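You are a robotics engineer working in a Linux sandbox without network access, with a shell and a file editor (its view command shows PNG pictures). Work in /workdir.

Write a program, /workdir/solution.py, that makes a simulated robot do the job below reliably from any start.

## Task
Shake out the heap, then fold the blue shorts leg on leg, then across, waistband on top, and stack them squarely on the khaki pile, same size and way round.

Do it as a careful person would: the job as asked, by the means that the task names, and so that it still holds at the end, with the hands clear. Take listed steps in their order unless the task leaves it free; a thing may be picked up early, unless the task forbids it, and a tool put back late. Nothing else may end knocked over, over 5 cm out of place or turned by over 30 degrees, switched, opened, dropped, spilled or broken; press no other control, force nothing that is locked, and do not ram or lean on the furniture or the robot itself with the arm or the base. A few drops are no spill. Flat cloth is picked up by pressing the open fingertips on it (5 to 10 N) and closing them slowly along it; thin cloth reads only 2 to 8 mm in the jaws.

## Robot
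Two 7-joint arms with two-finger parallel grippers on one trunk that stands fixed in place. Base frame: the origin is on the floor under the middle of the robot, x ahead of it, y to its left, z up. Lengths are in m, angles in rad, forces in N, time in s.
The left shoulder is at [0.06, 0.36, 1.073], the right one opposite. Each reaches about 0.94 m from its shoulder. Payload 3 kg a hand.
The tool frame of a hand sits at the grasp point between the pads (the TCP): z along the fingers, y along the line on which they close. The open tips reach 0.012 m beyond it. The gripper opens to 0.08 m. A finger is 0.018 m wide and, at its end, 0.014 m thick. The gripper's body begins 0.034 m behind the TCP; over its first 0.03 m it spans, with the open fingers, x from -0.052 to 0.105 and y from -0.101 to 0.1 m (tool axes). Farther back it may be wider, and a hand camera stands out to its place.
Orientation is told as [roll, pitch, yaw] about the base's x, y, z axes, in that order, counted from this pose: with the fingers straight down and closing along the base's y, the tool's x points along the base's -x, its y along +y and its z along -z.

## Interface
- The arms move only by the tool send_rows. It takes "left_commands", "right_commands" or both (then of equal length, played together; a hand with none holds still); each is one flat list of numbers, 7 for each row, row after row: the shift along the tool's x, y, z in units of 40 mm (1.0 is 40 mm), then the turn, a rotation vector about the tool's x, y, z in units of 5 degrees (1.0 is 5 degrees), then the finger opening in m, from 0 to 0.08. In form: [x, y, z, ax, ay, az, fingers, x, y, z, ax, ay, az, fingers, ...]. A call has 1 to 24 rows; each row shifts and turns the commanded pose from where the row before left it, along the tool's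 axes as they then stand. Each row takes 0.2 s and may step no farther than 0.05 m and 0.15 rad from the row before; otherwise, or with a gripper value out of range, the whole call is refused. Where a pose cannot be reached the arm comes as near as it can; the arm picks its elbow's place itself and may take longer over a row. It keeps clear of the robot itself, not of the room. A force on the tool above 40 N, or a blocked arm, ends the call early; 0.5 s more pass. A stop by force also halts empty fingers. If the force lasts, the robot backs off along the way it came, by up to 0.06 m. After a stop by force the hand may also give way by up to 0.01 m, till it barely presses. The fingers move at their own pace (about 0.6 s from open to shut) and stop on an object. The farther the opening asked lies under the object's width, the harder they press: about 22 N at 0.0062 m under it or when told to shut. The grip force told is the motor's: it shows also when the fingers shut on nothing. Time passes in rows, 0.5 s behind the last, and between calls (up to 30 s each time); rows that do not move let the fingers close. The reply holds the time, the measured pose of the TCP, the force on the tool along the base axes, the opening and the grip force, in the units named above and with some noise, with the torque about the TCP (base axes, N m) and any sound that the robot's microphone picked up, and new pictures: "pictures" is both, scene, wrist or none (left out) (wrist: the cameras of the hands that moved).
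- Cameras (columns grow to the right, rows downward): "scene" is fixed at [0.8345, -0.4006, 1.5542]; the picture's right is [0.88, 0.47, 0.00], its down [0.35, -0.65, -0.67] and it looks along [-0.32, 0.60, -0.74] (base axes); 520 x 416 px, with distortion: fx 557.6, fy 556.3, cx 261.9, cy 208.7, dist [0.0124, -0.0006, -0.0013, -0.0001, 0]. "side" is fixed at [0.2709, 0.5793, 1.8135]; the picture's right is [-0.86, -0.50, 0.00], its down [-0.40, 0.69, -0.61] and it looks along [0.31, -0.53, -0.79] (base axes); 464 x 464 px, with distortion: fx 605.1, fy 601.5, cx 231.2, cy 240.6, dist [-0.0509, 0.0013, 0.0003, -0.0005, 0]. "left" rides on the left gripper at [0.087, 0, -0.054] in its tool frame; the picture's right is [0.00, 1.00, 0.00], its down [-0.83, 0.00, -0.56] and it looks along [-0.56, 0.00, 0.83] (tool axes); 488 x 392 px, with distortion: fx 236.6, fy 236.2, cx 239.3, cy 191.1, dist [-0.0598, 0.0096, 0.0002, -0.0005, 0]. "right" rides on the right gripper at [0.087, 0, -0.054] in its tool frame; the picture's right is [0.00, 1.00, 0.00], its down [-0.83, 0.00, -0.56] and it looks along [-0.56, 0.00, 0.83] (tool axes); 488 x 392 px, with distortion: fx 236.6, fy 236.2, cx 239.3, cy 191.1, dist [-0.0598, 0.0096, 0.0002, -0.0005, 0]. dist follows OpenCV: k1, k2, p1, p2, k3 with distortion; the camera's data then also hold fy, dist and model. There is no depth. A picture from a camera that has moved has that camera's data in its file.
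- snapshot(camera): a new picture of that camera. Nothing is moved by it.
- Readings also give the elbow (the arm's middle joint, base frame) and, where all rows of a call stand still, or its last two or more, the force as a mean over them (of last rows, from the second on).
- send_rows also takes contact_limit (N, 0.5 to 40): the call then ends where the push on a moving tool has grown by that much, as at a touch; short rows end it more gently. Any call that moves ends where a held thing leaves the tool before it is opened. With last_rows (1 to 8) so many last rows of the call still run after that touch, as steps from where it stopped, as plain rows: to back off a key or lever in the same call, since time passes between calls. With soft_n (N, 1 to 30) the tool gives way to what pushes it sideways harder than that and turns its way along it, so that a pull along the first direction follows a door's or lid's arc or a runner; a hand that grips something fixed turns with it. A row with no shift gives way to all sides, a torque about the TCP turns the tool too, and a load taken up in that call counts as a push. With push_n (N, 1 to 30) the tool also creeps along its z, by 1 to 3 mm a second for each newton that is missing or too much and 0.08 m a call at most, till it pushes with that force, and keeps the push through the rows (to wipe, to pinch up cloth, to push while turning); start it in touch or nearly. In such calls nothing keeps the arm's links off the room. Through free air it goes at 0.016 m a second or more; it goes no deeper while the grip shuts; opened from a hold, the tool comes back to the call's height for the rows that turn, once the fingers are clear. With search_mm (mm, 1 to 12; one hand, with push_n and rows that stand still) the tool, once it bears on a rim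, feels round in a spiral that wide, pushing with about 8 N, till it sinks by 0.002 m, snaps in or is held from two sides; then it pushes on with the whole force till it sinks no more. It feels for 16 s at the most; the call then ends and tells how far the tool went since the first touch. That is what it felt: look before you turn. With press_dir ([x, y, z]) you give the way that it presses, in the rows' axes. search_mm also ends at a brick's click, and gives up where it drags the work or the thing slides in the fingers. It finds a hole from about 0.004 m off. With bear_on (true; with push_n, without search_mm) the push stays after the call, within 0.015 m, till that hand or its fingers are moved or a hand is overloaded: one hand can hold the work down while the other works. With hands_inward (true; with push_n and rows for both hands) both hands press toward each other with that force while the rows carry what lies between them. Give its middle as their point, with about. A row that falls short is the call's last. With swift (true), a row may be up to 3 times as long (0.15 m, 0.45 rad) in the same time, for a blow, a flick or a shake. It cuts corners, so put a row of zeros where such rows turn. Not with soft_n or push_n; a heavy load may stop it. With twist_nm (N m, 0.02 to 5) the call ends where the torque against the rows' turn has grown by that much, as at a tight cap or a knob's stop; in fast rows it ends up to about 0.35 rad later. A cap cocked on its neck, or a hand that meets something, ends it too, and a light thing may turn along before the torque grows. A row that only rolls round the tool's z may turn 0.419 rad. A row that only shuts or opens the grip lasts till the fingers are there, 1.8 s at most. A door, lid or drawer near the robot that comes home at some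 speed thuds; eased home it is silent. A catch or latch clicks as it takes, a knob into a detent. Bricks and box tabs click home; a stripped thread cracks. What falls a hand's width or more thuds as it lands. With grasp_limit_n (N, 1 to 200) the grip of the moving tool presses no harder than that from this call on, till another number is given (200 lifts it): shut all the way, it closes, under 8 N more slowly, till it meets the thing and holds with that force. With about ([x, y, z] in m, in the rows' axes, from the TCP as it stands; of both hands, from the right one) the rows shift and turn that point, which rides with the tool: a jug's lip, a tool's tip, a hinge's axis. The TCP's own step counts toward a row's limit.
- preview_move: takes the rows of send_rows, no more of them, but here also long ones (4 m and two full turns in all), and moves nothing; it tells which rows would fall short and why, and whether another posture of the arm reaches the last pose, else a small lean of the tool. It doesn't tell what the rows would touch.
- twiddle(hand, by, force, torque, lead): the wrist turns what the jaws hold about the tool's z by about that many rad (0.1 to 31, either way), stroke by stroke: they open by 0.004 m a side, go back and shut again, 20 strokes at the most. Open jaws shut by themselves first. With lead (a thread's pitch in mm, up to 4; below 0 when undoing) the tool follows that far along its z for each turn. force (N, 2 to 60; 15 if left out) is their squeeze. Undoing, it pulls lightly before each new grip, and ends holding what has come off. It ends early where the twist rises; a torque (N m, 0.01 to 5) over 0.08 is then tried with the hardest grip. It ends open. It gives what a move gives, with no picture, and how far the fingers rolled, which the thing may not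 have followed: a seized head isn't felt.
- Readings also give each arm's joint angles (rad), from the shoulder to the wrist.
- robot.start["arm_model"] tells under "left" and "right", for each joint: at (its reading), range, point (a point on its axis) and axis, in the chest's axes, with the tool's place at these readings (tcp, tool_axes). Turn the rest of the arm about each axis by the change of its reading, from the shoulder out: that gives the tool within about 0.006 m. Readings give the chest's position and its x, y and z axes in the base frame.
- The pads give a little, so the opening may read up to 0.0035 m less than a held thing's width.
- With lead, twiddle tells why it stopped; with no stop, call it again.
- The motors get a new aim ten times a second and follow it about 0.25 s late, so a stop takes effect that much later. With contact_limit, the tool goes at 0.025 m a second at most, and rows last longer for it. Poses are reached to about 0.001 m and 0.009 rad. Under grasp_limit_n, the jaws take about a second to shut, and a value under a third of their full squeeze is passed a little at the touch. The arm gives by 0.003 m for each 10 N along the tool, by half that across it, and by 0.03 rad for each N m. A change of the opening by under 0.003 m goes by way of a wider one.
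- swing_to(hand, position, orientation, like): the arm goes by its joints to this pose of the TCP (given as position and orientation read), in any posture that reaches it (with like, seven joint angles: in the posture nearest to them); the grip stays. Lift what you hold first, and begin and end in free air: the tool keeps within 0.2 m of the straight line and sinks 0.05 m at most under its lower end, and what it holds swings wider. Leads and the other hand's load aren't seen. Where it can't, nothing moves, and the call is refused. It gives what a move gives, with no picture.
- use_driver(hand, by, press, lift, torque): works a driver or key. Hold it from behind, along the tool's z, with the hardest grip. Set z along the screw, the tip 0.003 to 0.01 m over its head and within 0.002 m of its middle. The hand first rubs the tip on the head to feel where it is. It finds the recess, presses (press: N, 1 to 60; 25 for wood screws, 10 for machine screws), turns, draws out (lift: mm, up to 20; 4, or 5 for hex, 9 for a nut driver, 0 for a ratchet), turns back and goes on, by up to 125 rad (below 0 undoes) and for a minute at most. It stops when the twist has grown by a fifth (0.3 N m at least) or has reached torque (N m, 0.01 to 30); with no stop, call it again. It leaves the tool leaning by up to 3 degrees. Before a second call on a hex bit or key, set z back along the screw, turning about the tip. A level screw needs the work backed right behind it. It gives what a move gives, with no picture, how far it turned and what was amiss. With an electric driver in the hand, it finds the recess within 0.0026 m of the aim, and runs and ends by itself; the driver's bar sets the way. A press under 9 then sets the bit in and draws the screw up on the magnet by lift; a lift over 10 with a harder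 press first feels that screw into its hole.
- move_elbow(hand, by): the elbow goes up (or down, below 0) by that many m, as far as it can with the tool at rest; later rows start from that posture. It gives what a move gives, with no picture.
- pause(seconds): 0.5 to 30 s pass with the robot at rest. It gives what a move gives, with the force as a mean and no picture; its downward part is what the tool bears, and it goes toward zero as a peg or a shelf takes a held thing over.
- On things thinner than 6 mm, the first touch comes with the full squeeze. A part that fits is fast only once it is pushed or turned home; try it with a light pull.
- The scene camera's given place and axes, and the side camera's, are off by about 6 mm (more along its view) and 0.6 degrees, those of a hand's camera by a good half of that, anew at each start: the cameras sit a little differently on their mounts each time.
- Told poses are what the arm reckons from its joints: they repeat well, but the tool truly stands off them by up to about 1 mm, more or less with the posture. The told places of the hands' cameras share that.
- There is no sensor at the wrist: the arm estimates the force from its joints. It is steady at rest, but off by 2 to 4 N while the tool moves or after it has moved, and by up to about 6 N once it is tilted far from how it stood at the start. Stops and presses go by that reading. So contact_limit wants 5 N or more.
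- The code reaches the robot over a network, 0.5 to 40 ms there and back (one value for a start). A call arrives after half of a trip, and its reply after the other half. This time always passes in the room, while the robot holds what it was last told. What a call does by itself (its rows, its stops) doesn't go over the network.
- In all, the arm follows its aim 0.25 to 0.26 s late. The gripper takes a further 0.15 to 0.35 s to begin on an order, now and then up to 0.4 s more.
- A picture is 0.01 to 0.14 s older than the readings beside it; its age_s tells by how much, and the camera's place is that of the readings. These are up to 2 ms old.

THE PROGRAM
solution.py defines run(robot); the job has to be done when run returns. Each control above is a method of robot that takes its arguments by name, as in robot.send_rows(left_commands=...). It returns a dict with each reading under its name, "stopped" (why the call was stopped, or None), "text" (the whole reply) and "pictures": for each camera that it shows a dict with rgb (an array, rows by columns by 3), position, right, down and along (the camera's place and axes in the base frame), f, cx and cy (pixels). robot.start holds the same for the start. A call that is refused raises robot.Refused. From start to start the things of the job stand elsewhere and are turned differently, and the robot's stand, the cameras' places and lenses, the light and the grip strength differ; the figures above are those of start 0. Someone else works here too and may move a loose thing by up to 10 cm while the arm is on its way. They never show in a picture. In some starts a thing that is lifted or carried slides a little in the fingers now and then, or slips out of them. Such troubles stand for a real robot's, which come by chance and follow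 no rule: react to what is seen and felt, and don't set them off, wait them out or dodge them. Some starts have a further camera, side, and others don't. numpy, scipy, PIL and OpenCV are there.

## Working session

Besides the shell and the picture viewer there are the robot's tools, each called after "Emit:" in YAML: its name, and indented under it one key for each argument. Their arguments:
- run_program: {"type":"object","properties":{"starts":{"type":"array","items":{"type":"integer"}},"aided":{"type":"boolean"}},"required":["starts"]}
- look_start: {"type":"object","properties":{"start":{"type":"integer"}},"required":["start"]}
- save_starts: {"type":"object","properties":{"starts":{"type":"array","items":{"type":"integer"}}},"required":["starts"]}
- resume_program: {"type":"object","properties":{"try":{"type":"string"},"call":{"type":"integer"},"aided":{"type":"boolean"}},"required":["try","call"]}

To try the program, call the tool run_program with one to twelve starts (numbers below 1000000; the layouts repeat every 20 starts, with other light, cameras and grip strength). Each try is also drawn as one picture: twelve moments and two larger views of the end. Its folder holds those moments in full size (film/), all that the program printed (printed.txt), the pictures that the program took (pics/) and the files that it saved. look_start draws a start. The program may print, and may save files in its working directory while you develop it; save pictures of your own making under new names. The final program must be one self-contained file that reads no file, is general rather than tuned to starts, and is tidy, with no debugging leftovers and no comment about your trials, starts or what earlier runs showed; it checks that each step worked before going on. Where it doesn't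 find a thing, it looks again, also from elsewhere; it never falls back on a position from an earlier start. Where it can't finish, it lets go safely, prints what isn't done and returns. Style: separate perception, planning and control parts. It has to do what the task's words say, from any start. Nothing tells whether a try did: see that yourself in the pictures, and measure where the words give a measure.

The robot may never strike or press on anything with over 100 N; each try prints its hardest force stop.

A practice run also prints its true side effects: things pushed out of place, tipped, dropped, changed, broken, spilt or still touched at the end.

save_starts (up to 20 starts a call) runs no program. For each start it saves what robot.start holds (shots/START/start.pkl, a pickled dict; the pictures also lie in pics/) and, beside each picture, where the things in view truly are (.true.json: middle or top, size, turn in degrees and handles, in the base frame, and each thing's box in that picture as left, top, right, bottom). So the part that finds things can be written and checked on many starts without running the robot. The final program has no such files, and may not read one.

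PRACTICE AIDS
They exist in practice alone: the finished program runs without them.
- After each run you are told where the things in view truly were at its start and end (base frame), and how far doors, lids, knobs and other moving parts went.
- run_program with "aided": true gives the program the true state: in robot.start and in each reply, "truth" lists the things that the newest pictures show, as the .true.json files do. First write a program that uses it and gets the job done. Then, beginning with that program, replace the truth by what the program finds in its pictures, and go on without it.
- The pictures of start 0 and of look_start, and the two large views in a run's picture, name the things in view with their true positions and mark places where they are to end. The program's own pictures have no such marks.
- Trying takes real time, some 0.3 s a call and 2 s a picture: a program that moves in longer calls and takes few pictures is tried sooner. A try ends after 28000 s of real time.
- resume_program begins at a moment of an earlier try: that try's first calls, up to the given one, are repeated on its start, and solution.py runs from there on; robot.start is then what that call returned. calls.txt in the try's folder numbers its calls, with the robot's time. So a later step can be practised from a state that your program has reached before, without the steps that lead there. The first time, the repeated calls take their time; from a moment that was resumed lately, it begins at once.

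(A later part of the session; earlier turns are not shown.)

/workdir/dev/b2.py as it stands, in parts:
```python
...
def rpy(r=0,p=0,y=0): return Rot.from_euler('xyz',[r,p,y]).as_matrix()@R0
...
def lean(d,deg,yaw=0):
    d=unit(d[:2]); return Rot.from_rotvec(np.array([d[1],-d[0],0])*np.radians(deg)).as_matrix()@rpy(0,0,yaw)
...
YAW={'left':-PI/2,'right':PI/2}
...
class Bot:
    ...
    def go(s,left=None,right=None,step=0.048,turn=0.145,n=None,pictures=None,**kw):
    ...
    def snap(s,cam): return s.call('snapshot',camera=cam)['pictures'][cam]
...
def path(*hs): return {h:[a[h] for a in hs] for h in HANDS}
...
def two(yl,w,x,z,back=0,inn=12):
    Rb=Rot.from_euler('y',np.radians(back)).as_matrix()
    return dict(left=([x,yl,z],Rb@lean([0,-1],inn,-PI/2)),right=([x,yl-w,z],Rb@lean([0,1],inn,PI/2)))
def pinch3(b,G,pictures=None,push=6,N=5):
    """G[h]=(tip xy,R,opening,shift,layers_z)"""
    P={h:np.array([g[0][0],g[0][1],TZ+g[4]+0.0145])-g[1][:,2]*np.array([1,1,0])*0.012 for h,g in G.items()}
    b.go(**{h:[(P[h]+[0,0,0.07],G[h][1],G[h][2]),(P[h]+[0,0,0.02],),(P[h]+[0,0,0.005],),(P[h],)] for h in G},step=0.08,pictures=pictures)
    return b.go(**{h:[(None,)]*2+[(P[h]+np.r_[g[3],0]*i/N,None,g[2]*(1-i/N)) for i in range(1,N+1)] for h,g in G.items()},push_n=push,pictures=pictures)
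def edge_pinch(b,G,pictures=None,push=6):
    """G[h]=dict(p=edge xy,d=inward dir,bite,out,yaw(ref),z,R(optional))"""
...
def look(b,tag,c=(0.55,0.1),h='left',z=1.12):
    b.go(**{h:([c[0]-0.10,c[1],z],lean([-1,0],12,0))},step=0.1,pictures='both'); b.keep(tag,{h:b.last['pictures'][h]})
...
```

```bash
cd /workdir; cat runs/005_start10/solution.py; echo ------; cat runs/010_start10/solution.py; echo -----; cat runs/011_start10/solution.py; echo ----; cat runs/012_start10/solution.py
```

```text
import sys,os
sys.path.insert(0,'/workdir/dev')
from b2 import *
def camyaw(u,h): return wrap(np.arctan2(-u[1],-u[0]),YAW[h])
def first(b,rng,mode):
    m=survey(b,'heap'); X=pts(m); c=X.mean(0)+rng.uniform(-0.04,0.04,2)-[0.01,0]
    b.go(left=([0.42,0.48,1.1],rpy()),right=[([*c,0.93],rpy()),([*c,0.805],rpy())],step=0.08)
    b.go(right=[([c[0],c[1],0.8048],None,0.0),(None,),(None,)])
    b.go(right=[([0.5,0.2,1.33],outward('right',[.5,.15],25)),([0.5,0.2,1.22],),([0.5,0.2,1.36],),([0.5,0.2,1.22],),([0.5,0.2,1.33],)],step=0.14)
    b.go(right=[([0.5,0.22,1.22],),([0.5,-0.15,0.98],rpy())],left=[(None,),([0.42,0.3,1.05],rpy())],step=0.07,pictures='both'); b.keep('tip1',b.last['pictures'])
    t,u=tip(pts(top_mask([b.last['pictures']['left']])),np.array([0,1.]))
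    yaw=np.clip(camyaw(u,'left'),-PI/2-0.5,-PI/2+0.9)
    pinch(b,{'left':(t-u*0.025,yaw)},mode=mode,pictures='wrist')
    b.go(left=[([0.5,0.25,1.15],rpy(0,0,-PI/2)),(None,),([0.48,0.1,1.52],outward('left',[.48,.1],55,-PI/2))],right=[([0.5,-0.05,1.0],rpy()),([0.5,-0.051,1.0],None,0.08),([0.42,-0.25,1.1],rpy())],n=[1,3,1],step=0.09)
    b.go(left=[([0.5,0.0,1.43],outward('left',[.48,.1],45,-PI/2)),([0.5,0.40,1.13],rpy(0,0,-PI/2))],right=[(None,),([0.42,-0.1,1.05],rpy())],step=0.07,pictures='both'); b.keep('tip2',b.last['pictures'])
    t,u=tip(pts(top_mask([b.last['pictures']['right']])),np.array([0,-1.]))
    yaw=np.clip(camyaw(u,'right'),PI/2-0.9,PI/2+0.7)
    pinch(b,{'right':(t-u*0.025,yaw)},mode=mode,pictures='wrist')
def run(robot):
    b=Bot(robot); seed=int(robot.start['left_position'][0]*1e4); rng=np.random.default_rng(seed); mode=['push','pos'][seed%2]; log(mode)
    first(b,rng,mode)
    w=stretch(b,0.57,0.72,z=1.22); b.keep('hold',b.last['pictures']); w-=0.015
    shake(b,w,z=1.22); P=lay(b,w,0.185,0.40)
    for it in range(2):
        m=survey(b,'laid',rel=P); X=pts(m); C=np.array(b.T['own_corners'])[:,:2]
        held=[int(np.argmin(np.linalg.norm(C-P[h][:2],axis=1))) for h in HANDS]; log('held',held); print(mode,'held',held,round(w,3),b.T['lies_open'])
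        if sorted(held) in([0,2],[1,3]): pair=(1,2) if 2 in held else (0,3)
        else: pair=(2,3)
        pair=sorted(pair,key=lambda i:-C[i][1]+0.3*C[i][0]*0); G={}
        for h,i in zip(HANDS,pair):
            u=unit(C[i]-X[np.linalg.norm(X-C[i],axis=1)<0.06].mean(0)) if (np.linalg.norm(X-C[i],axis=1)<0.06).any() else unit(C[i]-X.mean(0))
            e=C[i]-C[pair[0]+pair[1]-i]
            G[h]=(C[i]-u*0.028,camyaw(unit(e),h))
        log(G); pinch(b,G,opening=0.05,mode=mode,pictures='wrist')
        ww=0.34 if sorted(pair)==[2,3] else 0.42
        b.go(**{h:(b.cmd[h][0]+[-0.03,0,0.15],) for h in HANDS},step=0.08)
        w=stretch(b,ww-0.05,ww+0.06,yc=0.14,z=1.27 if ww<0.4 else 1.38); b.keep('hold',b.last['pictures']); w-=0.01
        shake(b,w,0.14,z=1.27 if ww<0.4 else 1.38); P=lay(b,w,0.14,0.44 if ww<0.4 else 0.55,0.76)
        if ww<0.4: break
    survey(b,'flat',rel=P); print(round(w,3),b.T['lies_open'])
------
import sys,os
sys.path.insert(0,'/workdir/dev')
from b2 import *
def run(robot):
    b=Bot(robot)
    b.go(right=([0.37,0.2,0.98],rpy(0,0,2.2)),left=([0.66,0.36,0.98],rpy()),step=0.1)
    edge_pinch(b,{'left':dict(p=[0.71,0.366],d=[0,-1],bite=0.03,yaw=0),'right':dict(p=[0.348,0.452],d=[1,-1],bite=0.04,out=0.0,yaw=5*PI/4)},pictures='wrist')
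    S={h:b.cmd[h][0] for h in HANDS}
    E={'left':np.array([0.70,-0.028,TZ+0.03]),'right':np.array([0.355,-0.105,TZ+0.035])}
    RE={'left':lean([0,1],15,0),'right':lean([1,1],25,3*PI/4)}
    W={}
    for h in HANDS:
        p,s=arc(S[h],E[h],0.42*np.linalg.norm(E[h]-S[h]),16); W[h]=[(q,slerp(b.cmd[h][1],RE[h],t)) for q,t in zip(p,s)]
    b.go(**{h:W[h][:8] for h in HANDS},step=0.08); b.snap('side')
    b.go(**{h:W[h][8:] for h in HANDS},step=0.08,pictures='wrist'); b.snap('side')
    b.go(left=[(None,None,0.035),(E['left']+[0,-0.025,0.01],),(E['left']+[0,-0.04,0.1],None,0.08)],right=[(None,None,0.035),(E['right']+[-0.02,-0.02,0.01],),(E['right']+[-0.03,-0.03,0.1],None,0.08)])
    b.go(right=([0.42,-0.1,1.05],rpy(0,0,1.0)),step=0.1)
    survey(b,'half'); b.snap('side')
-----
import sys,os
sys.path.insert(0,'/workdir/dev')
from b2 import *
def run(robot):
    b=Bot(robot)
    b.go(**two(0.17,0.26,0.5,1.0),step=0.1)
    H=two(0,0,0,0,inn=0)
    pinch3(b,{'left':([0.53,0.125],H['left'][1],0.06,[0.004,0],0.004),'right':([0.53,-0.06],H['right'][1],0.06,[-0.004,0],0.004)},pictures='wrist',push=8); b.snap('side')
    w=b.cmd['left'][0][1]-b.cmd['right'][0][1]
    b.go(**path(two(0.125,w,0.53,0.87,inn=0)),step=0.04); b.snap('side')
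    b.go(**path(two(0.15,w,0.58,1.04,inn=0),two(0.28,w,0.64,1.06,-20,inn=5)),step=0.05); b.snap('side')
    b.go(**path(two(0.28,w,0.66,1.02,-20,5),two(0.28,w,0.52,0.89,-20,5)),step=0.04); b.snap('side')
    b.go(**path(two(0.28,w,0.43,0.805,-25,5),two(0.28,w,0.405,0.785,-28,5)),step=0.04,pictures='wrist'); b.snap('side')
    P={h:b.cmd[h][0] for h in HANDS}
    b.go(**{h:[(None,None,0.05),(None,),(P[h]+[-0.03,0,0.01],),(P[h]+[-0.04,0,0.1],None,0.08)] for h in HANDS})
    survey(b,'pack'); b.snap('side')
----
import sys,os
sys.path.insert(0,'/workdir/dev')
from b2 import *
def run(robot):
    b=Bot(robot)
    b.go(right=([0.36,-0.12,1.0],),left=([0.40,0.36,0.98],),step=0.1)
    b.go(right=([0.40,0.0,1.12],lean([0,1],5,PI/2)),left=([0.45,0.36,1.0],rpy()),step=0.1)
    edge_pinch(b,{'left':dict(p=[0.505,0.31],d=[0,-1],bite=0.06,yaw=0,z=0.010)},pictures='wrist',push=8); b.snap('side')
    R=lean([0,-1],20,0); R2=lean([0.26,-1],20,0.26)
    b.go(left=[([0.52,0.29,0.83],R),([0.56,0.38,0.87],R2)],step=0.03,pictures='wrist'); b.snap('side')
    b.go(left=[([0.53,0.52,0.86],R2)],right=[([0.42,0.2,1.1],lean([0,1],20,PI/2))],step=0.04,pictures='wrist'); b.snap('side')
    b.go(left=[([0.50,0.63,0.83],R2),([0.487,0.69,0.812],R2)],step=0.03,pictures='wrist'); b.snap('side')
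    p=b.cmd['left'][0]
    b.go(left=[(None,None,0.05),(p+[-0.008,0.03,0.005],),(p+[-0.01,0.04,0.1],None,0.08)],right=([0.4,-0.1,1.1],))
    look(b,'end',(0.54,0.58)); b.snap('side')
```

```bash
cd /workdir; cat tools/sv.py tools/lg.sh tools/m.py tools/cam.py tools/kv.py; cat tools/kin.py; ls runs/012_start10 runs/012_start10/pics; ls shots/0 shots/0/pics; cat shots/0/pics/*side.true.json 2>/dev/null | head -60
```

```text
from kv import *
d=sorted(glob.glob('/workdir/runs/[0-9]*'))[-1]+'/' if len(sys.argv)<3 else '/workdir/runs/'+sys.argv[2]+'/'
fs=[f for c in sys.argv[1].split(',') for f in sorted(glob.glob(d+f'pics/*_{c}.png'))]
ims=[grid(show(f,x0=0.26,x1=0.86,y0=-0.25,y1=0.8,res=0.0015),0.86,0.8,0.0015,0.1) for f in sorted(glob.glob(d+'k*.pkl'))]
mont(fs+ims,'/workdir/view/a.png',4,480,400)
#!/bin/bash
d=${1:-$(ls -d /workdir/runs/[0-9]* | tail -1)}
grep -v " snap " $d/log.txt | uniq | sed -E 's/ real [0-9]+//; s/, /,/g' | cut -c1-190
import sys,cv2,numpy as np,glob,os
def mont(files,out,cols=3,w=488,h=392):
    ims=[]
    for f in files:
        im=cv2.imread(f) if isinstance(f,str) else f
        s=min(w/im.shape[1],h/im.shape[0]); im=cv2.resize(im,None,fx=s,fy=s,interpolation=cv2.INTER_AREA if s<1 else cv2.INTER_CUBIC)
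        c=np.zeros((h,w,3),np.uint8); c[:im.shape[0],:im.shape[1]]=im[:h,:w]
        if isinstance(f,str): cv2.putText(c,os.path.basename(f)[:-4],(3,14),0,0.5,(0,255,255),1)
        ims.append(c)
    while len(ims)%cols: ims.append(np.zeros((h,w,3),np.uint8))
    cv2.imwrite(out,np.vstack([np.hstack(ims[i:i+cols]) for i in range(0,len(ims),cols)]))
if __name__=='__main__':
    cols=int(sys.argv[1]); w=int(sys.argv[2]); mont(sys.argv[3:],'/workdir/view/a.png',cols,w,int(w*0.8))
import pickle, numpy as np, cv2, json
def load(s): return pickle.load(open(f'/workdir/shots/{s}/start.pkl','rb'))
def loadpic(path):
    p=json.load(open(path.replace('.png','.json'))); p['rgb']=cv2.imread(path)[...,::-1].copy(); return p
def Kof(p): return np.array([[p['f'],0,p['cx']],[0,p.get('fy',p['f']),p['cy']],[0,0,1.]])
def Rof(p): return np.array([p['right'],p['down'],p['along']],float)
def proj(p,X):
    X=np.asarray(X,float); c=(X-np.array(p['position']))@Rof(p).T
    z=np.maximum(c[...,2],1e-6); x=c[...,0]/z; y=c[...,1]/z
    k1,k2,p1,p2,k3=p.get('dist',[0]*5); r=x*x+y*y; r=np.minimum(r,4)
    d=1+k1*r+k2*r*r+k3*r**3
    return np.stack([p['f']*(x*d+2*p1*x*y+p2*(r+2*x*x))+p['cx'],p.get('fy',p['f'])*(y*d+p1*(r+2*y*y)+2*p2*x*y)+p['cy']],-1)
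def ray(p,uv):
    uv=np.asarray(uv,float).reshape(-1,1,2)
    n=cv2.undistortPoints(uv,Kof(p),np.array(p.get('dist',[0]*5),float)).reshape(-1,2)
    d=np.c_[n,np.ones(len(n))]@Rof(p); return d/np.linalg.norm(d,axis=1,keepdims=True)
def hit(p,uv,z):
    d=ray(p,uv); o=np.array(p['position']); return o+d*((z-o[2])/d[:,2:3])
def top(p,z=0.75,x0=0.2,x1=1.2,y0=-0.35,y1=1.2,res=0.002):
    xs=np.arange(x1,x0,-res); ys=np.arange(y1,y0,-res)
    X,Y=np.meshgrid(xs,ys,indexing='ij'); uv=proj(p,np.stack([X,Y,np.full_like(X,z)],-1)).astype(np.float32)
    im=cv2.remap(p['rgb'],uv[...,0],uv[...,1],cv2.INTER_CUBIC)
    return im
def grid(im,x1=1.2,y1=1.2,res=0.002,step=0.1):
    im=im.copy()
    for x in np.arange(-1,2,step):
        r=int(round((x1-x)/res))
        if 0<=r<im.shape[0]: im[r,::4]=(255,255,0); cv2.putText(im,f'{x:.2f}',(0,r),0,0.35,(255,255,0))
    for y in np.arange(-1,2,step):
        c=int(round((y1-y)/res))
        if 0<=c<im.shape[1]: im[::4,c]=(255,255,0); cv2.putText(im,f'{y:.2f}',(c,10),0,0.35,(255,255,0))
    return im
def tri(rays):
    A=np.zeros((3,3));b=np.zeros(3)
    for o,d in rays:
        M=np.eye(3)-np.outer(d,d);A+=M;b+=M@np.array(o)
    return np.linalg.solve(A,b)
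import sys,glob,pickle,os
os.chdir('/tmp')
sys.path[:0]=['/workdir/tools','/workdir/dev']
from cam import *
from m import mont
from b2 import hand_free
def mosaic(pics,z=0.754,x0=0.2,x1=0.95,y0=-0.27,y1=0.63,res=0.002):
    xs=np.arange(x1,x0,-res); ys=np.arange(y1,y0,-res); X,Y=np.meshgrid(xs,ys,indexing='ij'); P=np.stack([X,Y,np.full_like(X,z)],-1)
    best=np.full(X.shape,1e9); out=np.zeros(X.shape+(3,),np.uint8)
    for p in pics:
        uv=proj(p,P).astype(np.float32); seen=cv2.remap(hand_free(p),uv[...,0],uv[...,1],cv2.INTER_NEAREST)>0
        seen&=((P-p['position'])@p['along'])>0.01
        d=np.where(seen,np.linalg.norm(P-p['position'],axis=-1),1e9); im=cv2.remap(p['rgb'],uv[...,0],uv[...,1],cv2.INTER_CUBIC)
        k=d<best; out[k]=im[k]; best=np.minimum(best,d)
    out=(255*(out/255.)**0.75).astype(np.uint8)
    return out,(lambda q:(int(round((y1-q[1])/res)),int(round((x1-q[0])/res))))
def show(f,cams=None,**kw):
    d=pickle.load(open(f,'rb')); tag=f.split('_')[-1][:-4]
    if cams is None: cams={'tip1':['left'],'tip2':['right']}.get(tag,['left','right'])
    im,px=mosaic([d['pics'][c] for c in cams if c in d['pics']],**kw); im=im[...,::-1].copy()
    if d['truth']:
        for i,c in enumerate(d['truth']['own_corners']):
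            if c[2]<0.85: cv2.circle(im,px(c),3,(0,0,255) if i<2 else (0,255,0),-1); cv2.putText(im,str(i),px(c),0,0.5,(255,255,255))
    cv2.putText(im,f.split('/')[-2][4:]+' '+f.split('/')[-1][:-4],(3,14),0,0.5,(0,255,255)); return im
if __name__=='__main__':
    cols=int(sys.argv[1]); w=int(sys.argv[2]); fs=[f for a in sys.argv[3:] for f in sorted(glob.glob('/workdir/runs/'+a))]
    mont([show(f) for f in fs],'/workdir/view/a.png',cols,w,int(w*0.834))
import numpy as np,pickle,sys
sys.path.insert(0,'/workdir/dev')
from base import rpy,frame
from scipy.spatial.transform import Rotation as Rot
from scipy.optimize import least_squares
S=pickle.load(open('/workdir/shots/0/start.pkl','rb')); M=S['arm_model']; C=np.array(S['chest position'])
def rod(a,t):
    K=np.array([[0,-a[2],a[1]],[a[2],0,-a[0]],[-a[1],a[0],0]]); return np.eye(3)+np.sin(t)*K+(1-np.cos(t))*K@K
def fk(h,q,pts=False):
    m=M[h];R=np.eye(3);t=np.zeros(3);P=[];A=[]
    for i in range(7):
        a=np.array(m['axis'][i]);a/=np.linalg.norm(a);p=np.array(m['point'][i]);P.append(R@p+t+C);A.append(R@a)
        r=rod(a,q[i]-m['at'][i]);t=R@(p-r@p)+t;R=R@r
    p=R@np.array(m['tcp'])+t+C;T=R@np.array(m['tool_axes']).T
    return (p,T,np.array(P),np.array(A)) if pts else (p,T)
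def ik(h,p,R,q0=None):
    m=M[h];lo,hi=np.array(m['range']).T;q0=np.array(m['at'] if q0 is None else q0)
    def f(q):
        a,T=fk(h,q);return np.r_[a-p,0.3*Rot.from_matrix(T@R.T).as_rotvec(),0.002*(q-q0)]
    s=least_squares(f,np.clip(q0,lo+.031,hi-.031),bounds=(lo+.03,hi-.03),max_nfev=60)
    return s.x,np.linalg.norm(s.fun[:3]),np.linalg.norm(s.fun[3:6])/0.3
runs/012_start10:
calls.txt
film
film.png
k01_end.pkl
log.txt
pics
printed.txt
solution.py

runs/012_start10/pics:
075_left.json
075_left.png
076_left.json
076_left.png
077_side.json
077_side.png
078_left.json
078_left.png
080_side.json
080_side.png
081_left.json
081_left.png
081_right.json
081_right.png
082_side.json
082_side.png
083_left.json
083_left.png
084_side.json
084_side.png
087_left.json
087_left.png
087_scene.json
087_scene.png
088_side.json
088_side.png
shots/0:
pics
start.pkl

shots/0/pics:
000_left.json
000_left.png
000_left.true.json
000_right.json
000_right.png
000_right.true.json
000_scene.json
000_scene.png
000_scene.true.json
000_side.json
000_side.png
000_side.true.json
{"time_s": 0.0, "things": [{"name": "blue work shorts", "centre": [0.557, 0.116, 0.781], "corners": [[0.463, 0.227, 0.762], [0.507, -0.008, 0.755], [0.658, 0.059, 0.787], [0.669, 0.193, 0.751]], "top_z": 0.858, "own_corners": [[0.603, 0.096, 0.752], [0.589, 0.225, 0.751], [0.473, 0.234, 0.755], [0.458, 0.078, 0.752]], "lies_open": 0.19, "neck": [0.53, 0.191, 0.751], "box": [153, 321, 288, 420]}]}
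```

View /workdir/start0/pics/000_side.png

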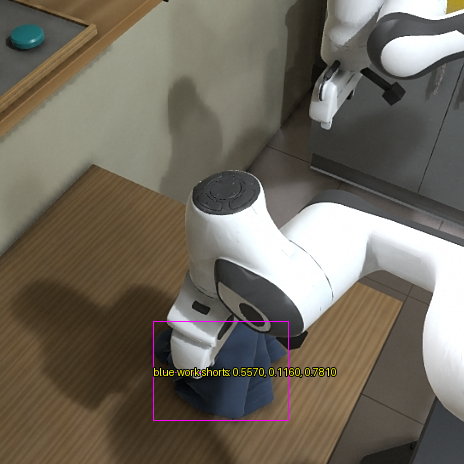

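```bash
cd /workdir; python tools/m.py 4 480 runs/011_start10/pics/*side.png runs/012_start10/pics/*side.png runs/012_start10/pics/087_left.png runs/012_start10/pics/087_scene.png; cat runs/012_start10/printed.txt | tail -20
```

```text
(no output)
```

View /workdir/view/a.png

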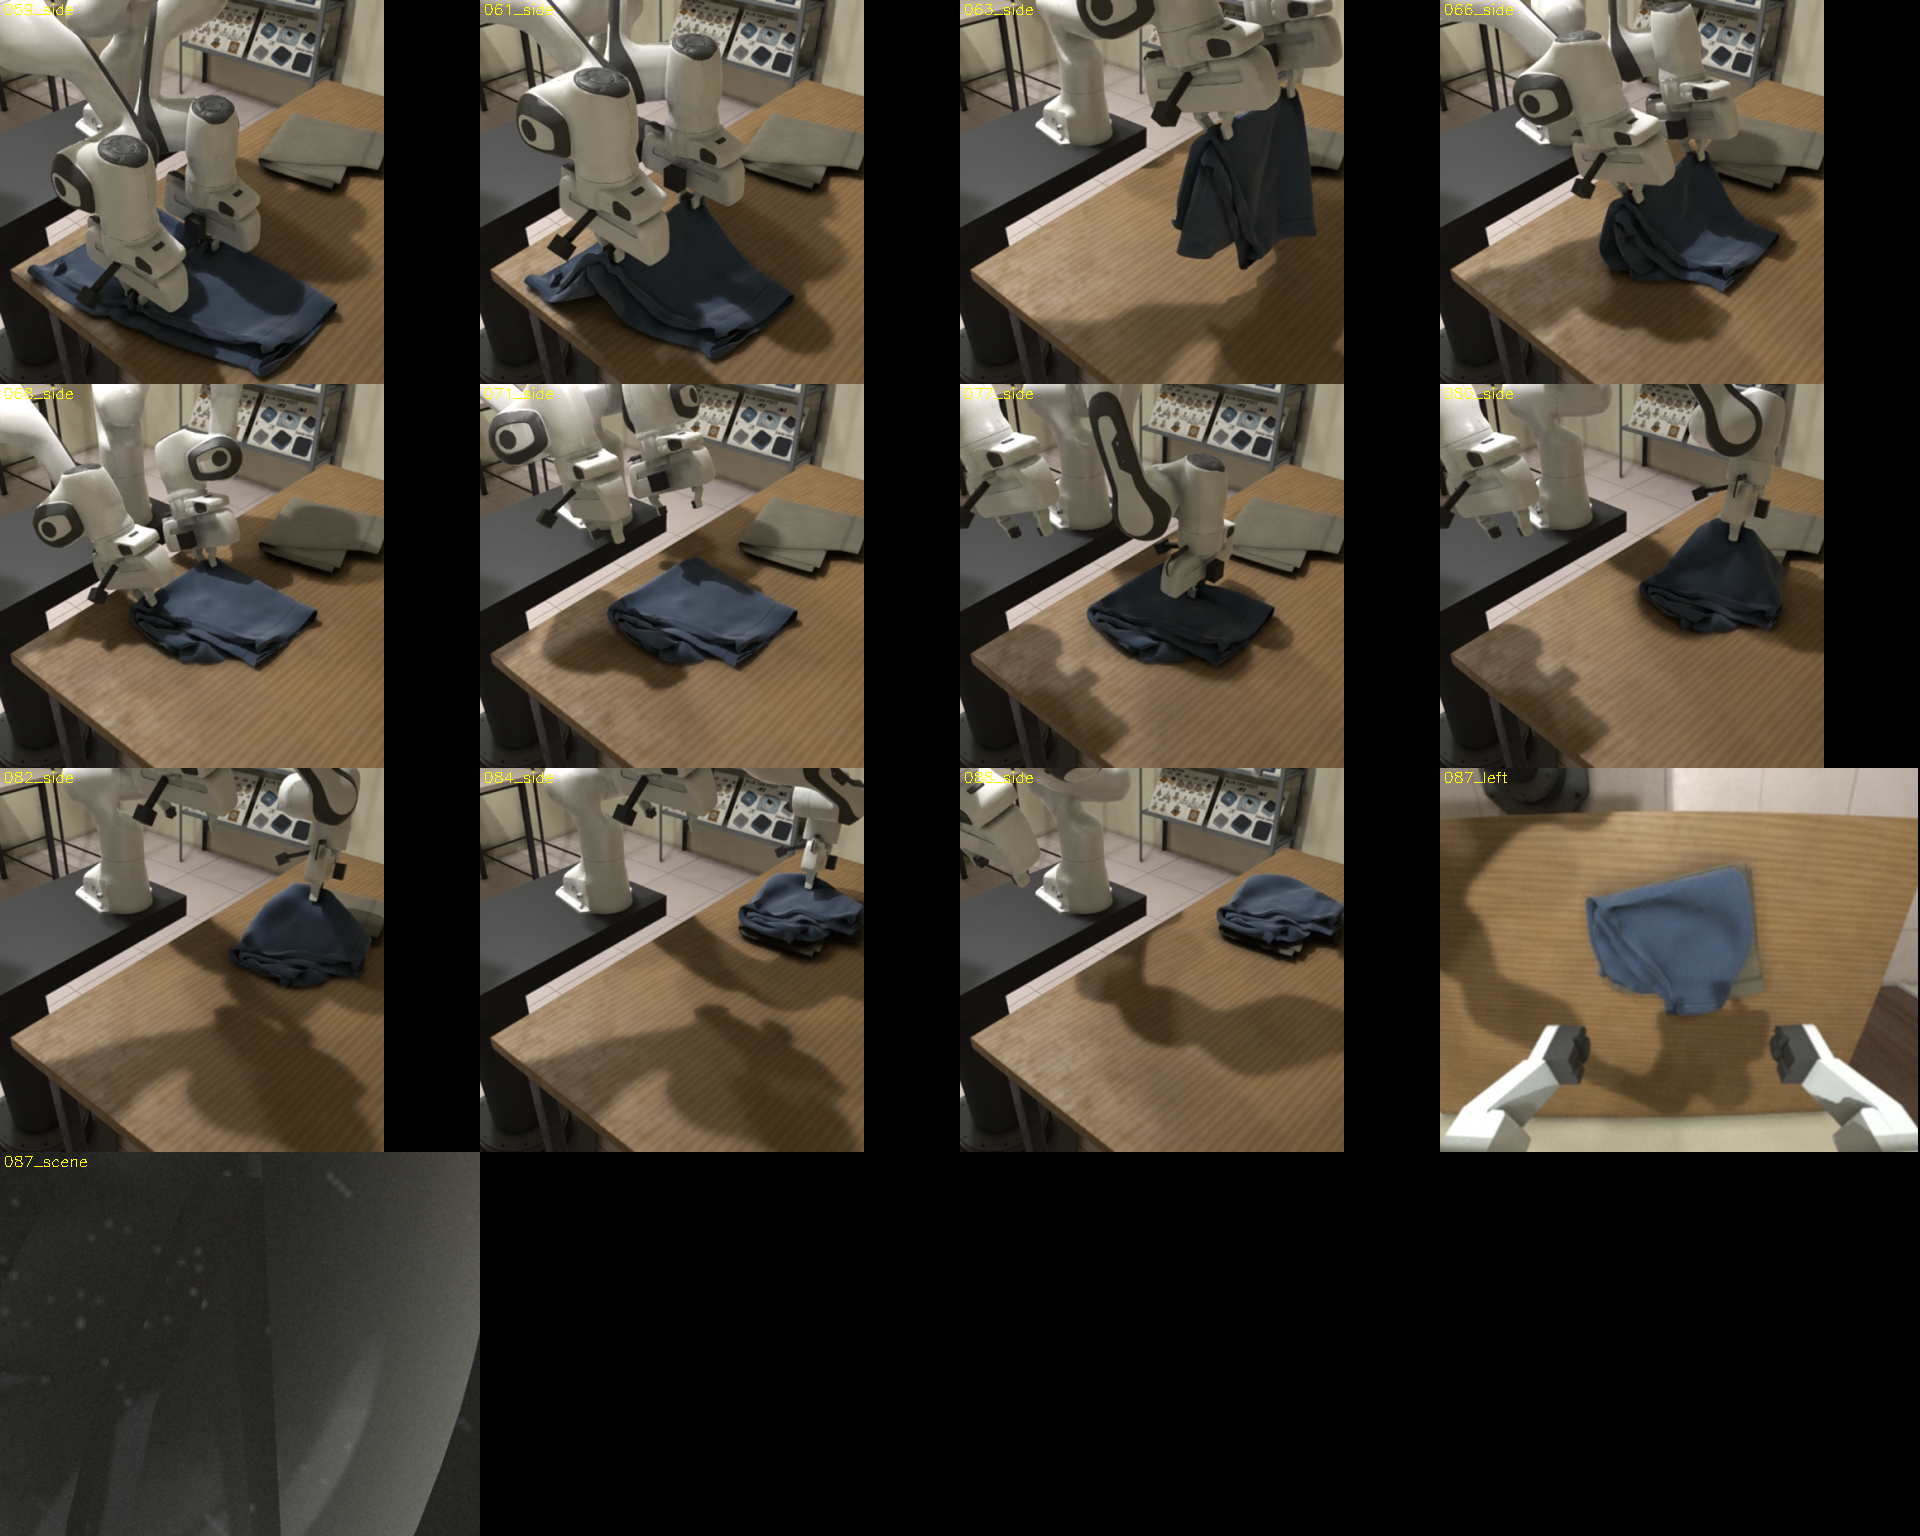

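```bash
cd /workdir; cat >> dev/b2.py <<'E'
def fp(pr,w,head,z,tr,tl,ir=12,il=12):
    Z=Rot.from_euler('z',head).as_matrix(); l=Z[:2,1]; Y=lambda d: Rot.from_euler('y',-np.radians(d)).as_matrix()
    return dict(left=([*(np.array(pr)+l*w),z],Z@Y(tl)@lean([0,-1],il,-PI/2)),right=([*pr,z],Z@Y(tr)@lean([0,1],ir,PI/2)))
E
cat > solution.py <<'E'
import sys,os
sys.path.insert(0,'/workdir/dev')
from b2 import *
def run(robot):
    b=Bot(robot)
    b.go(**two(0.17,0.28,0.5,1.0),step=0.1)
    H=two(0,0,0,0,inn=10)
    pinch3(b,{'left':([0.535,0.125],H['left'][1],0.05,[0.004,0],0.004),'right':([0.535,-0.072],H['right'][1],0.05,[-0.004,0],0.004)},push=8)
    w=b.cmd['left'][0][1]-b.cmd['right'][0][1]
    hd=np.radians(5); a=np.array([np.cos(hd),np.sin(hd)]); E=np.array([0.385,0.27])
    F=lambda d,z,tr,tl: fp(E+a*d,w,hd,z,tr,tl,15,8)
    b.go(**path(fp([0.535,-0.075],w,0,0.87,0,0),fp([0.56,-0.05],w,0,1.05,10,10),F(0.24,1.10,45,35),F(0.30,1.07,55,45)),step=0.05); b.snap('side')
    b.go(**path(F(0.30,1.03,55,45),F(0.24,0.95,50,45),F(0.15,0.88,40,35)),step=0.04); b.snap('side')
    b.go(**path(F(0.04,0.815,25,15),F(0,0.805,22,10)),step=0.04); b.snap('side')
    P={h:b.cmd[h][0] for h in HANDS}
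    b.go(**{h:[(None,None,0.05),(P[h]+[-0.01,0,0.005],),(P[h]+[-0.015,0,0.08],lean([0,1 if h=='right' else -1],10,YAW[h]),0.08)] for h in HANDS})
    b.go(right=([0.42,0.05,1.1],lean([0,1],20,PI/2)),step=0.1); b.go(left=([0.44,0.48,1.0],rpy(0,0,-1.0)),step=0.1)
    look(b,'pack',(0.56,0.42)); b.snap('side')
    l=np.array([-a[1],a[0]]); g=E+l*(w+0.033)+a*0.15
    edge_pinch(b,{'left':dict(p=g,d=-l,bite=0.055,yaw=0,z=0.042)},push=8,pictures='wrist'); b.snap('side')
    R2=lean([0.26,-1],10,0.26); p=b.cmd['left'][0]; T=np.array([0.531,0.703,0.812])
    b.go(left=[(p+[0,0.01,0.008],),((p+T)/2+[0.0,0,0.004],)],step=0.03); b.snap('side')
    b.go(left=[(T,R2)],step=0.03); b.snap('side')
    p=T
    b.go(left=[(None,None,0.05),(p+[-0.008,0.03,0.005],),(p+[-0.01,0.04,0.1],None,0.08)],right=([0.4,-0.1,1.1],))
    look(b,'end',(0.58,0.58)); b.snap('side')
E
```

```text
(no output)
```

Emit:
resume_program:
  try: "010_start10"
  call: 36
  aided: true

```text
start 10: the program ran to its end; ended at 147 s after 24 calls; force stops 0; side effects: none; picture: runs/015_start10/film.png
truly, at the start (base frame, m): blue work shorts middle [0.553, 0.125, 0.781], its own corners (two of the hem, then the upper outer ends) [[0.506, 0.145, 0.752], [0.521, 0.015, 0.751], [0.637, 0.006, 0.755], [0.652, 0.162, 0.752]], the middle of its top edge [0.58, 0.049, 0.752], 19% lying open
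truly, at the end (base frame, m): blue work shorts middle [0.522, 0.62, 0.798], its own corners (two of the hem, then the upper outer ends) [[0.58, 0.44, 0.795], [0.631, 0.562, 0.791], [0.669, 0.634, 0.798], [0.624, 0.563, 0.805]], the middle of its top edge [0.629, 0.738, 0.814], 31% lying open; folded khaki shorts middle [0.54, 0.583, 0.774], turned -75.0 degrees; folded khaki shorts middle [0.532, 0.59, 0.758], turned -78.0 degrees
```

```bash
cd /workdir; python tools/sv.py side; bash tools/lg.sh | tail -50
```

```text
   T [[0.361,-0.099,0.774],[0.326,-0.15,0.758],[0.778,-0.048,0.768],[0.773,-0.005,0.763]] neck [0.805,0.138,0.752] open 0.5 top 0.782 c [0.567,0.023,0.757]
#1 send 6r t 112.0 L[0.5005,0.1706,0.9996] g0.08 F[-0.8,0.1,0.2] R[0.5004,-0.1105,0.9997] g0.08 F[0.2,0.0,1.3]
   T [[0.361,-0.099,0.774],[0.326,-0.15,0.758],[0.778,-0.048,0.768],[0.773,-0.005,0.763]] neck [0.805,0.138,0.752] open 0.5 top 0.782 c [0.567,0.023,0.757]
#2 send 6r t 115.1 L[0.5344,0.1282,0.7683] g0.0499 F[-0.6,0.5,3.8] R[0.5363,-0.0757,0.7687] g0.0499 F[-0.1,-1.8,5.2]
   T [[0.361,-0.099,0.774],[0.326,-0.15,0.759],[0.778,-0.048,0.768],[0.773,-0.005,0.763]] neck [0.805,0.138,0.752] open 0.5 top 0.782 c [0.567,0.023,0.756]
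#3 send 7r t 118.9 L[0.5381,0.1275,0.7677] g0.0051 F[-2.2,0.9,9.6] R[0.5327,-0.0746,0.768] g0.0069 F[3.0,0.2,8.3]
   T [[0.377,-0.095,0.774],[0.333,-0.147,0.76],[0.774,-0.048,0.769],[0.766,-0.015,0.765]] neck [0.801,0.137,0.758] open 0.48 top 0.784 c [0.568,0.024,0.756]
#4 send 17r t 123.0 L[0.6673,0.4971,1.0671] g0.0046 F[-0.4,0.9,-1.8] R[0.6818,0.2968,1.0686] g0.0035 F[-0.2,-0.6,2.3]
   T [[0.674,0.264,0.898],[0.614,0.439,0.751],[0.716,0.455,0.761],[0.749,0.365,0.833]] neck [0.771,0.538,0.819] open 0.15 top 1.074 c [0.694,0.441,0.923]
    off left [ 0.001   0.0004 -0.0029] 0.006
   T [[0.674,0.264,0.898],[0.614,0.439,0.751],[0.716,0.455,0.761],[0.749,0.365,0.833]] neck [0.771,0.538,0.819] open 0.15 top 1.074 c [0.694,0.441,0.923]
#6 send 8r t 126.0 L[0.5179,0.4846,0.8785] g0.0046 F[-0.2,0.0,-0.3] R[0.5328,0.2816,0.8791] g0.0035 F[0.4,-0.5,2.6]
   T [[0.605,0.277,0.752],[0.592,0.441,0.751],[0.677,0.446,0.752],[0.722,0.366,0.753]] neck [0.732,0.541,0.761] open 0.25 top 0.885 c [0.625,0.434,0.805]
#8 send 6r t 128.5 L[0.3687,0.472,0.8036] g0.0044 F[1.6,1.3,0.8] R[0.3838,0.2678,0.8045] g0.0035 F[1.4,-0.4,1.2]
   T [[0.538,0.256,0.751],[0.592,0.442,0.751],[0.662,0.437,0.793],[0.606,0.339,0.765]] neck [0.625,0.499,0.82] open 0.3 top 0.833 c [0.502,0.416,0.785]
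#10 send 5r t 131.6 L[0.3533,0.4719,0.8834] g0.0798 F[-1.7,0.1,-1.0] R[0.3682,0.2687,0.8835] g0.0796 F[1.8,-1.8,1.5]
   T [[0.538,0.256,0.751],[0.592,0.442,0.751],[0.663,0.437,0.791],[0.607,0.338,0.764]] neck [0.625,0.499,0.819] open 0.32 top 0.832 c [0.502,0.415,0.782]
#11 send 4r t 132.9 L[0.3538,0.4722,0.8828] g0.0798 F[-0.8,2.7,-0.2] R[0.4187,0.0496,1.0984] g0.0796 F[0.4,0.4,1.2]
   T [[0.538,0.256,0.751],[0.592,0.442,0.751],[0.663,0.437,0.791],[0.607,0.338,0.764]] neck [0.625,0.499,0.819] open 0.32 top 0.832 c [0.502,0.415,0.782]
#12 send 2r t 133.8 L[0.4416,0.4813,0.9991] g0.0798 F[0.4,0.3,-0.6] R[0.4192,0.0484,1.0987] g0.0796 F[-0.7,1.2,2.3]
   T [[0.538,0.256,0.751],[0.592,0.442,0.751],[0.663,0.437,0.791],[0.607,0.338,0.764]] neck [0.625,0.499,0.819] open 0.32 top 0.832 c [0.502,0.415,0.782]
#13 send 4r t 135.1 L[0.4613,0.4214,1.1174] g0.0798 F[-0.9,0.4,-0.3] R[0.4192,0.0484,1.0987] g0.0796 F[0.7,1.0,0.8]
   T [[0.538,0.256,0.751],[0.592,0.442,0.751],[0.663,0.437,0.791],[0.607,0.338,0.764]] neck [0.625,0.499,0.819] open 0.32 top 0.832 c [0.502,0.415,0.782]
    off left [ 0.0013  0.0014 -0.0026] 0.006
KEEP 1 pack
   T [[0.538,0.256,0.751],[0.592,0.442,0.751],[0.663,0.437,0.791],[0.607,0.338,0.764]] neck [0.625,0.499,0.819] open 0.32 top 0.832 c [0.502,0.415,0.782]
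#15 send 7r t 137.1 L[0.5179,0.4943,0.8067] g0.0628 F[-0.7,1.6,5.1] R[0.4199,0.0482,1.0989] g0.0796 F[1.3,0.3,0.7]
   T [[0.538,0.256,0.751],[0.592,0.442,0.751],[0.662,0.437,0.794],[0.607,0.338,0.764]] neck [0.62,0.5,0.822] open 0.31 top 0.833 c [0.502,0.415,0.781]
#16 send 7r t 139.0 L[0.5202,0.468,0.8066] g0.0113 F[-0.9,5.5,11.5] R[0.4196,0.0482,1.099] g0.0796 F[0.5,0.1,1.0]
   T [[0.538,0.255,0.751],[0.592,0.442,0.751],[0.663,0.442,0.794],[0.607,0.337,0.762]] neck [0.612,0.494,0.828] open 0.29 top 0.834 c [0.503,0.411,0.78]
    off left [0.0017 0.0033 0.0001] 0.005
   T [[0.538,0.255,0.751],[0.592,0.442,0.751],[0.663,0.442,0.794],[0.607,0.337,0.762]] neck [0.612,0.494,0.828] open 0.29 top 0.834 c [0.503,0.411,0.78]
#18 send 5r t 140.5 L[0.5257,0.5816,0.8099] g0.0085 F[-1.7,-4.1,4.0] R[0.4199,0.0482,1.0989] g0.0796 F[0.5,0.1,1.2]
   T [[0.555,0.351,0.751],[0.612,0.437,0.789],[0.653,0.507,0.804],[0.597,0.442,0.817]] neck [0.619,0.605,0.828] open 0.29 top 0.838 c [0.509,0.509,0.794]
    off left [ 0.0001 -0.0039 -0.0022] 0.01
   T [[0.555,0.351,0.751],[0.612,0.437,0.789],[0.653,0.507,0.804],[0.597,0.442,0.817]] neck [0.619,0.605,0.828] open 0.29 top 0.838 c [0.509,0.509,0.794]
#20 send 4r t 141.8 L[0.5317,0.6994,0.8096] g0.0083 F[-2.0,-4.1,3.2] R[0.4196,0.048,1.099] g0.0796 F[1.1,0.6,2.0]
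   T [[0.58,0.441,0.795],[0.631,0.561,0.791],[0.665,0.633,0.804],[0.62,0.566,0.815]] neck [0.623,0.735,0.823] open 0.3 top 0.837 c [0.522,0.621,0.798]
    off left [ 0.0007 -0.0036 -0.0024] 0.011
   T [[0.58,0.441,0.795],[0.631,0.561,0.791],[0.665,0.633,0.804],[0.62,0.566,0.815]] neck [0.623,0.735,0.823] open 0.3 top 0.837 c [0.522,0.621,0.798]
#22 send 7r t 144.9 L[0.5229,0.7402,0.9093] g0.08 F[-0.9,0.3,0.9] R[0.3997,-0.1013,1.0987] g0.0796 F[-0.2,3.2,-0.7]
   T [[0.58,0.44,0.795],[0.631,0.562,0.791],[0.669,0.634,0.798],[0.624,0.563,0.805]] neck [0.629,0.738,0.814] open 0.31 top 0.834 c [0.522,0.62,0.798]
    off left [ 0.0019 -0.0028 -0.0027] 0.005
#23 send 3r t 146.8 L[0.4818,0.5791,1.1172] g0.08 F[-1.6,-0.7,0.2] R[0.3998,-0.1009,1.0989] g0.0796 F[0.9,2.0,1.9]
   T [[0.58,0.44,0.795],[0.631,0.562,0.791],[0.669,0.634,0.798],[0.624,0.563,0.805]] neck [0.629,0.738,0.814] open 0.31 top 0.834 c [0.522,0.62,0.798]
    off left [ 0.0018 -0.0009 -0.0028] 0.003
KEEP 2 end
   T [[0.58,0.44,0.795],[0.631,0.562,0.791],[0.669,0.634,0.798],[0.624,0.563,0.805]] neck [0.629,0.738,0.814] open 0.31 top 0.834 c [0.522,0.62,0.798]
```

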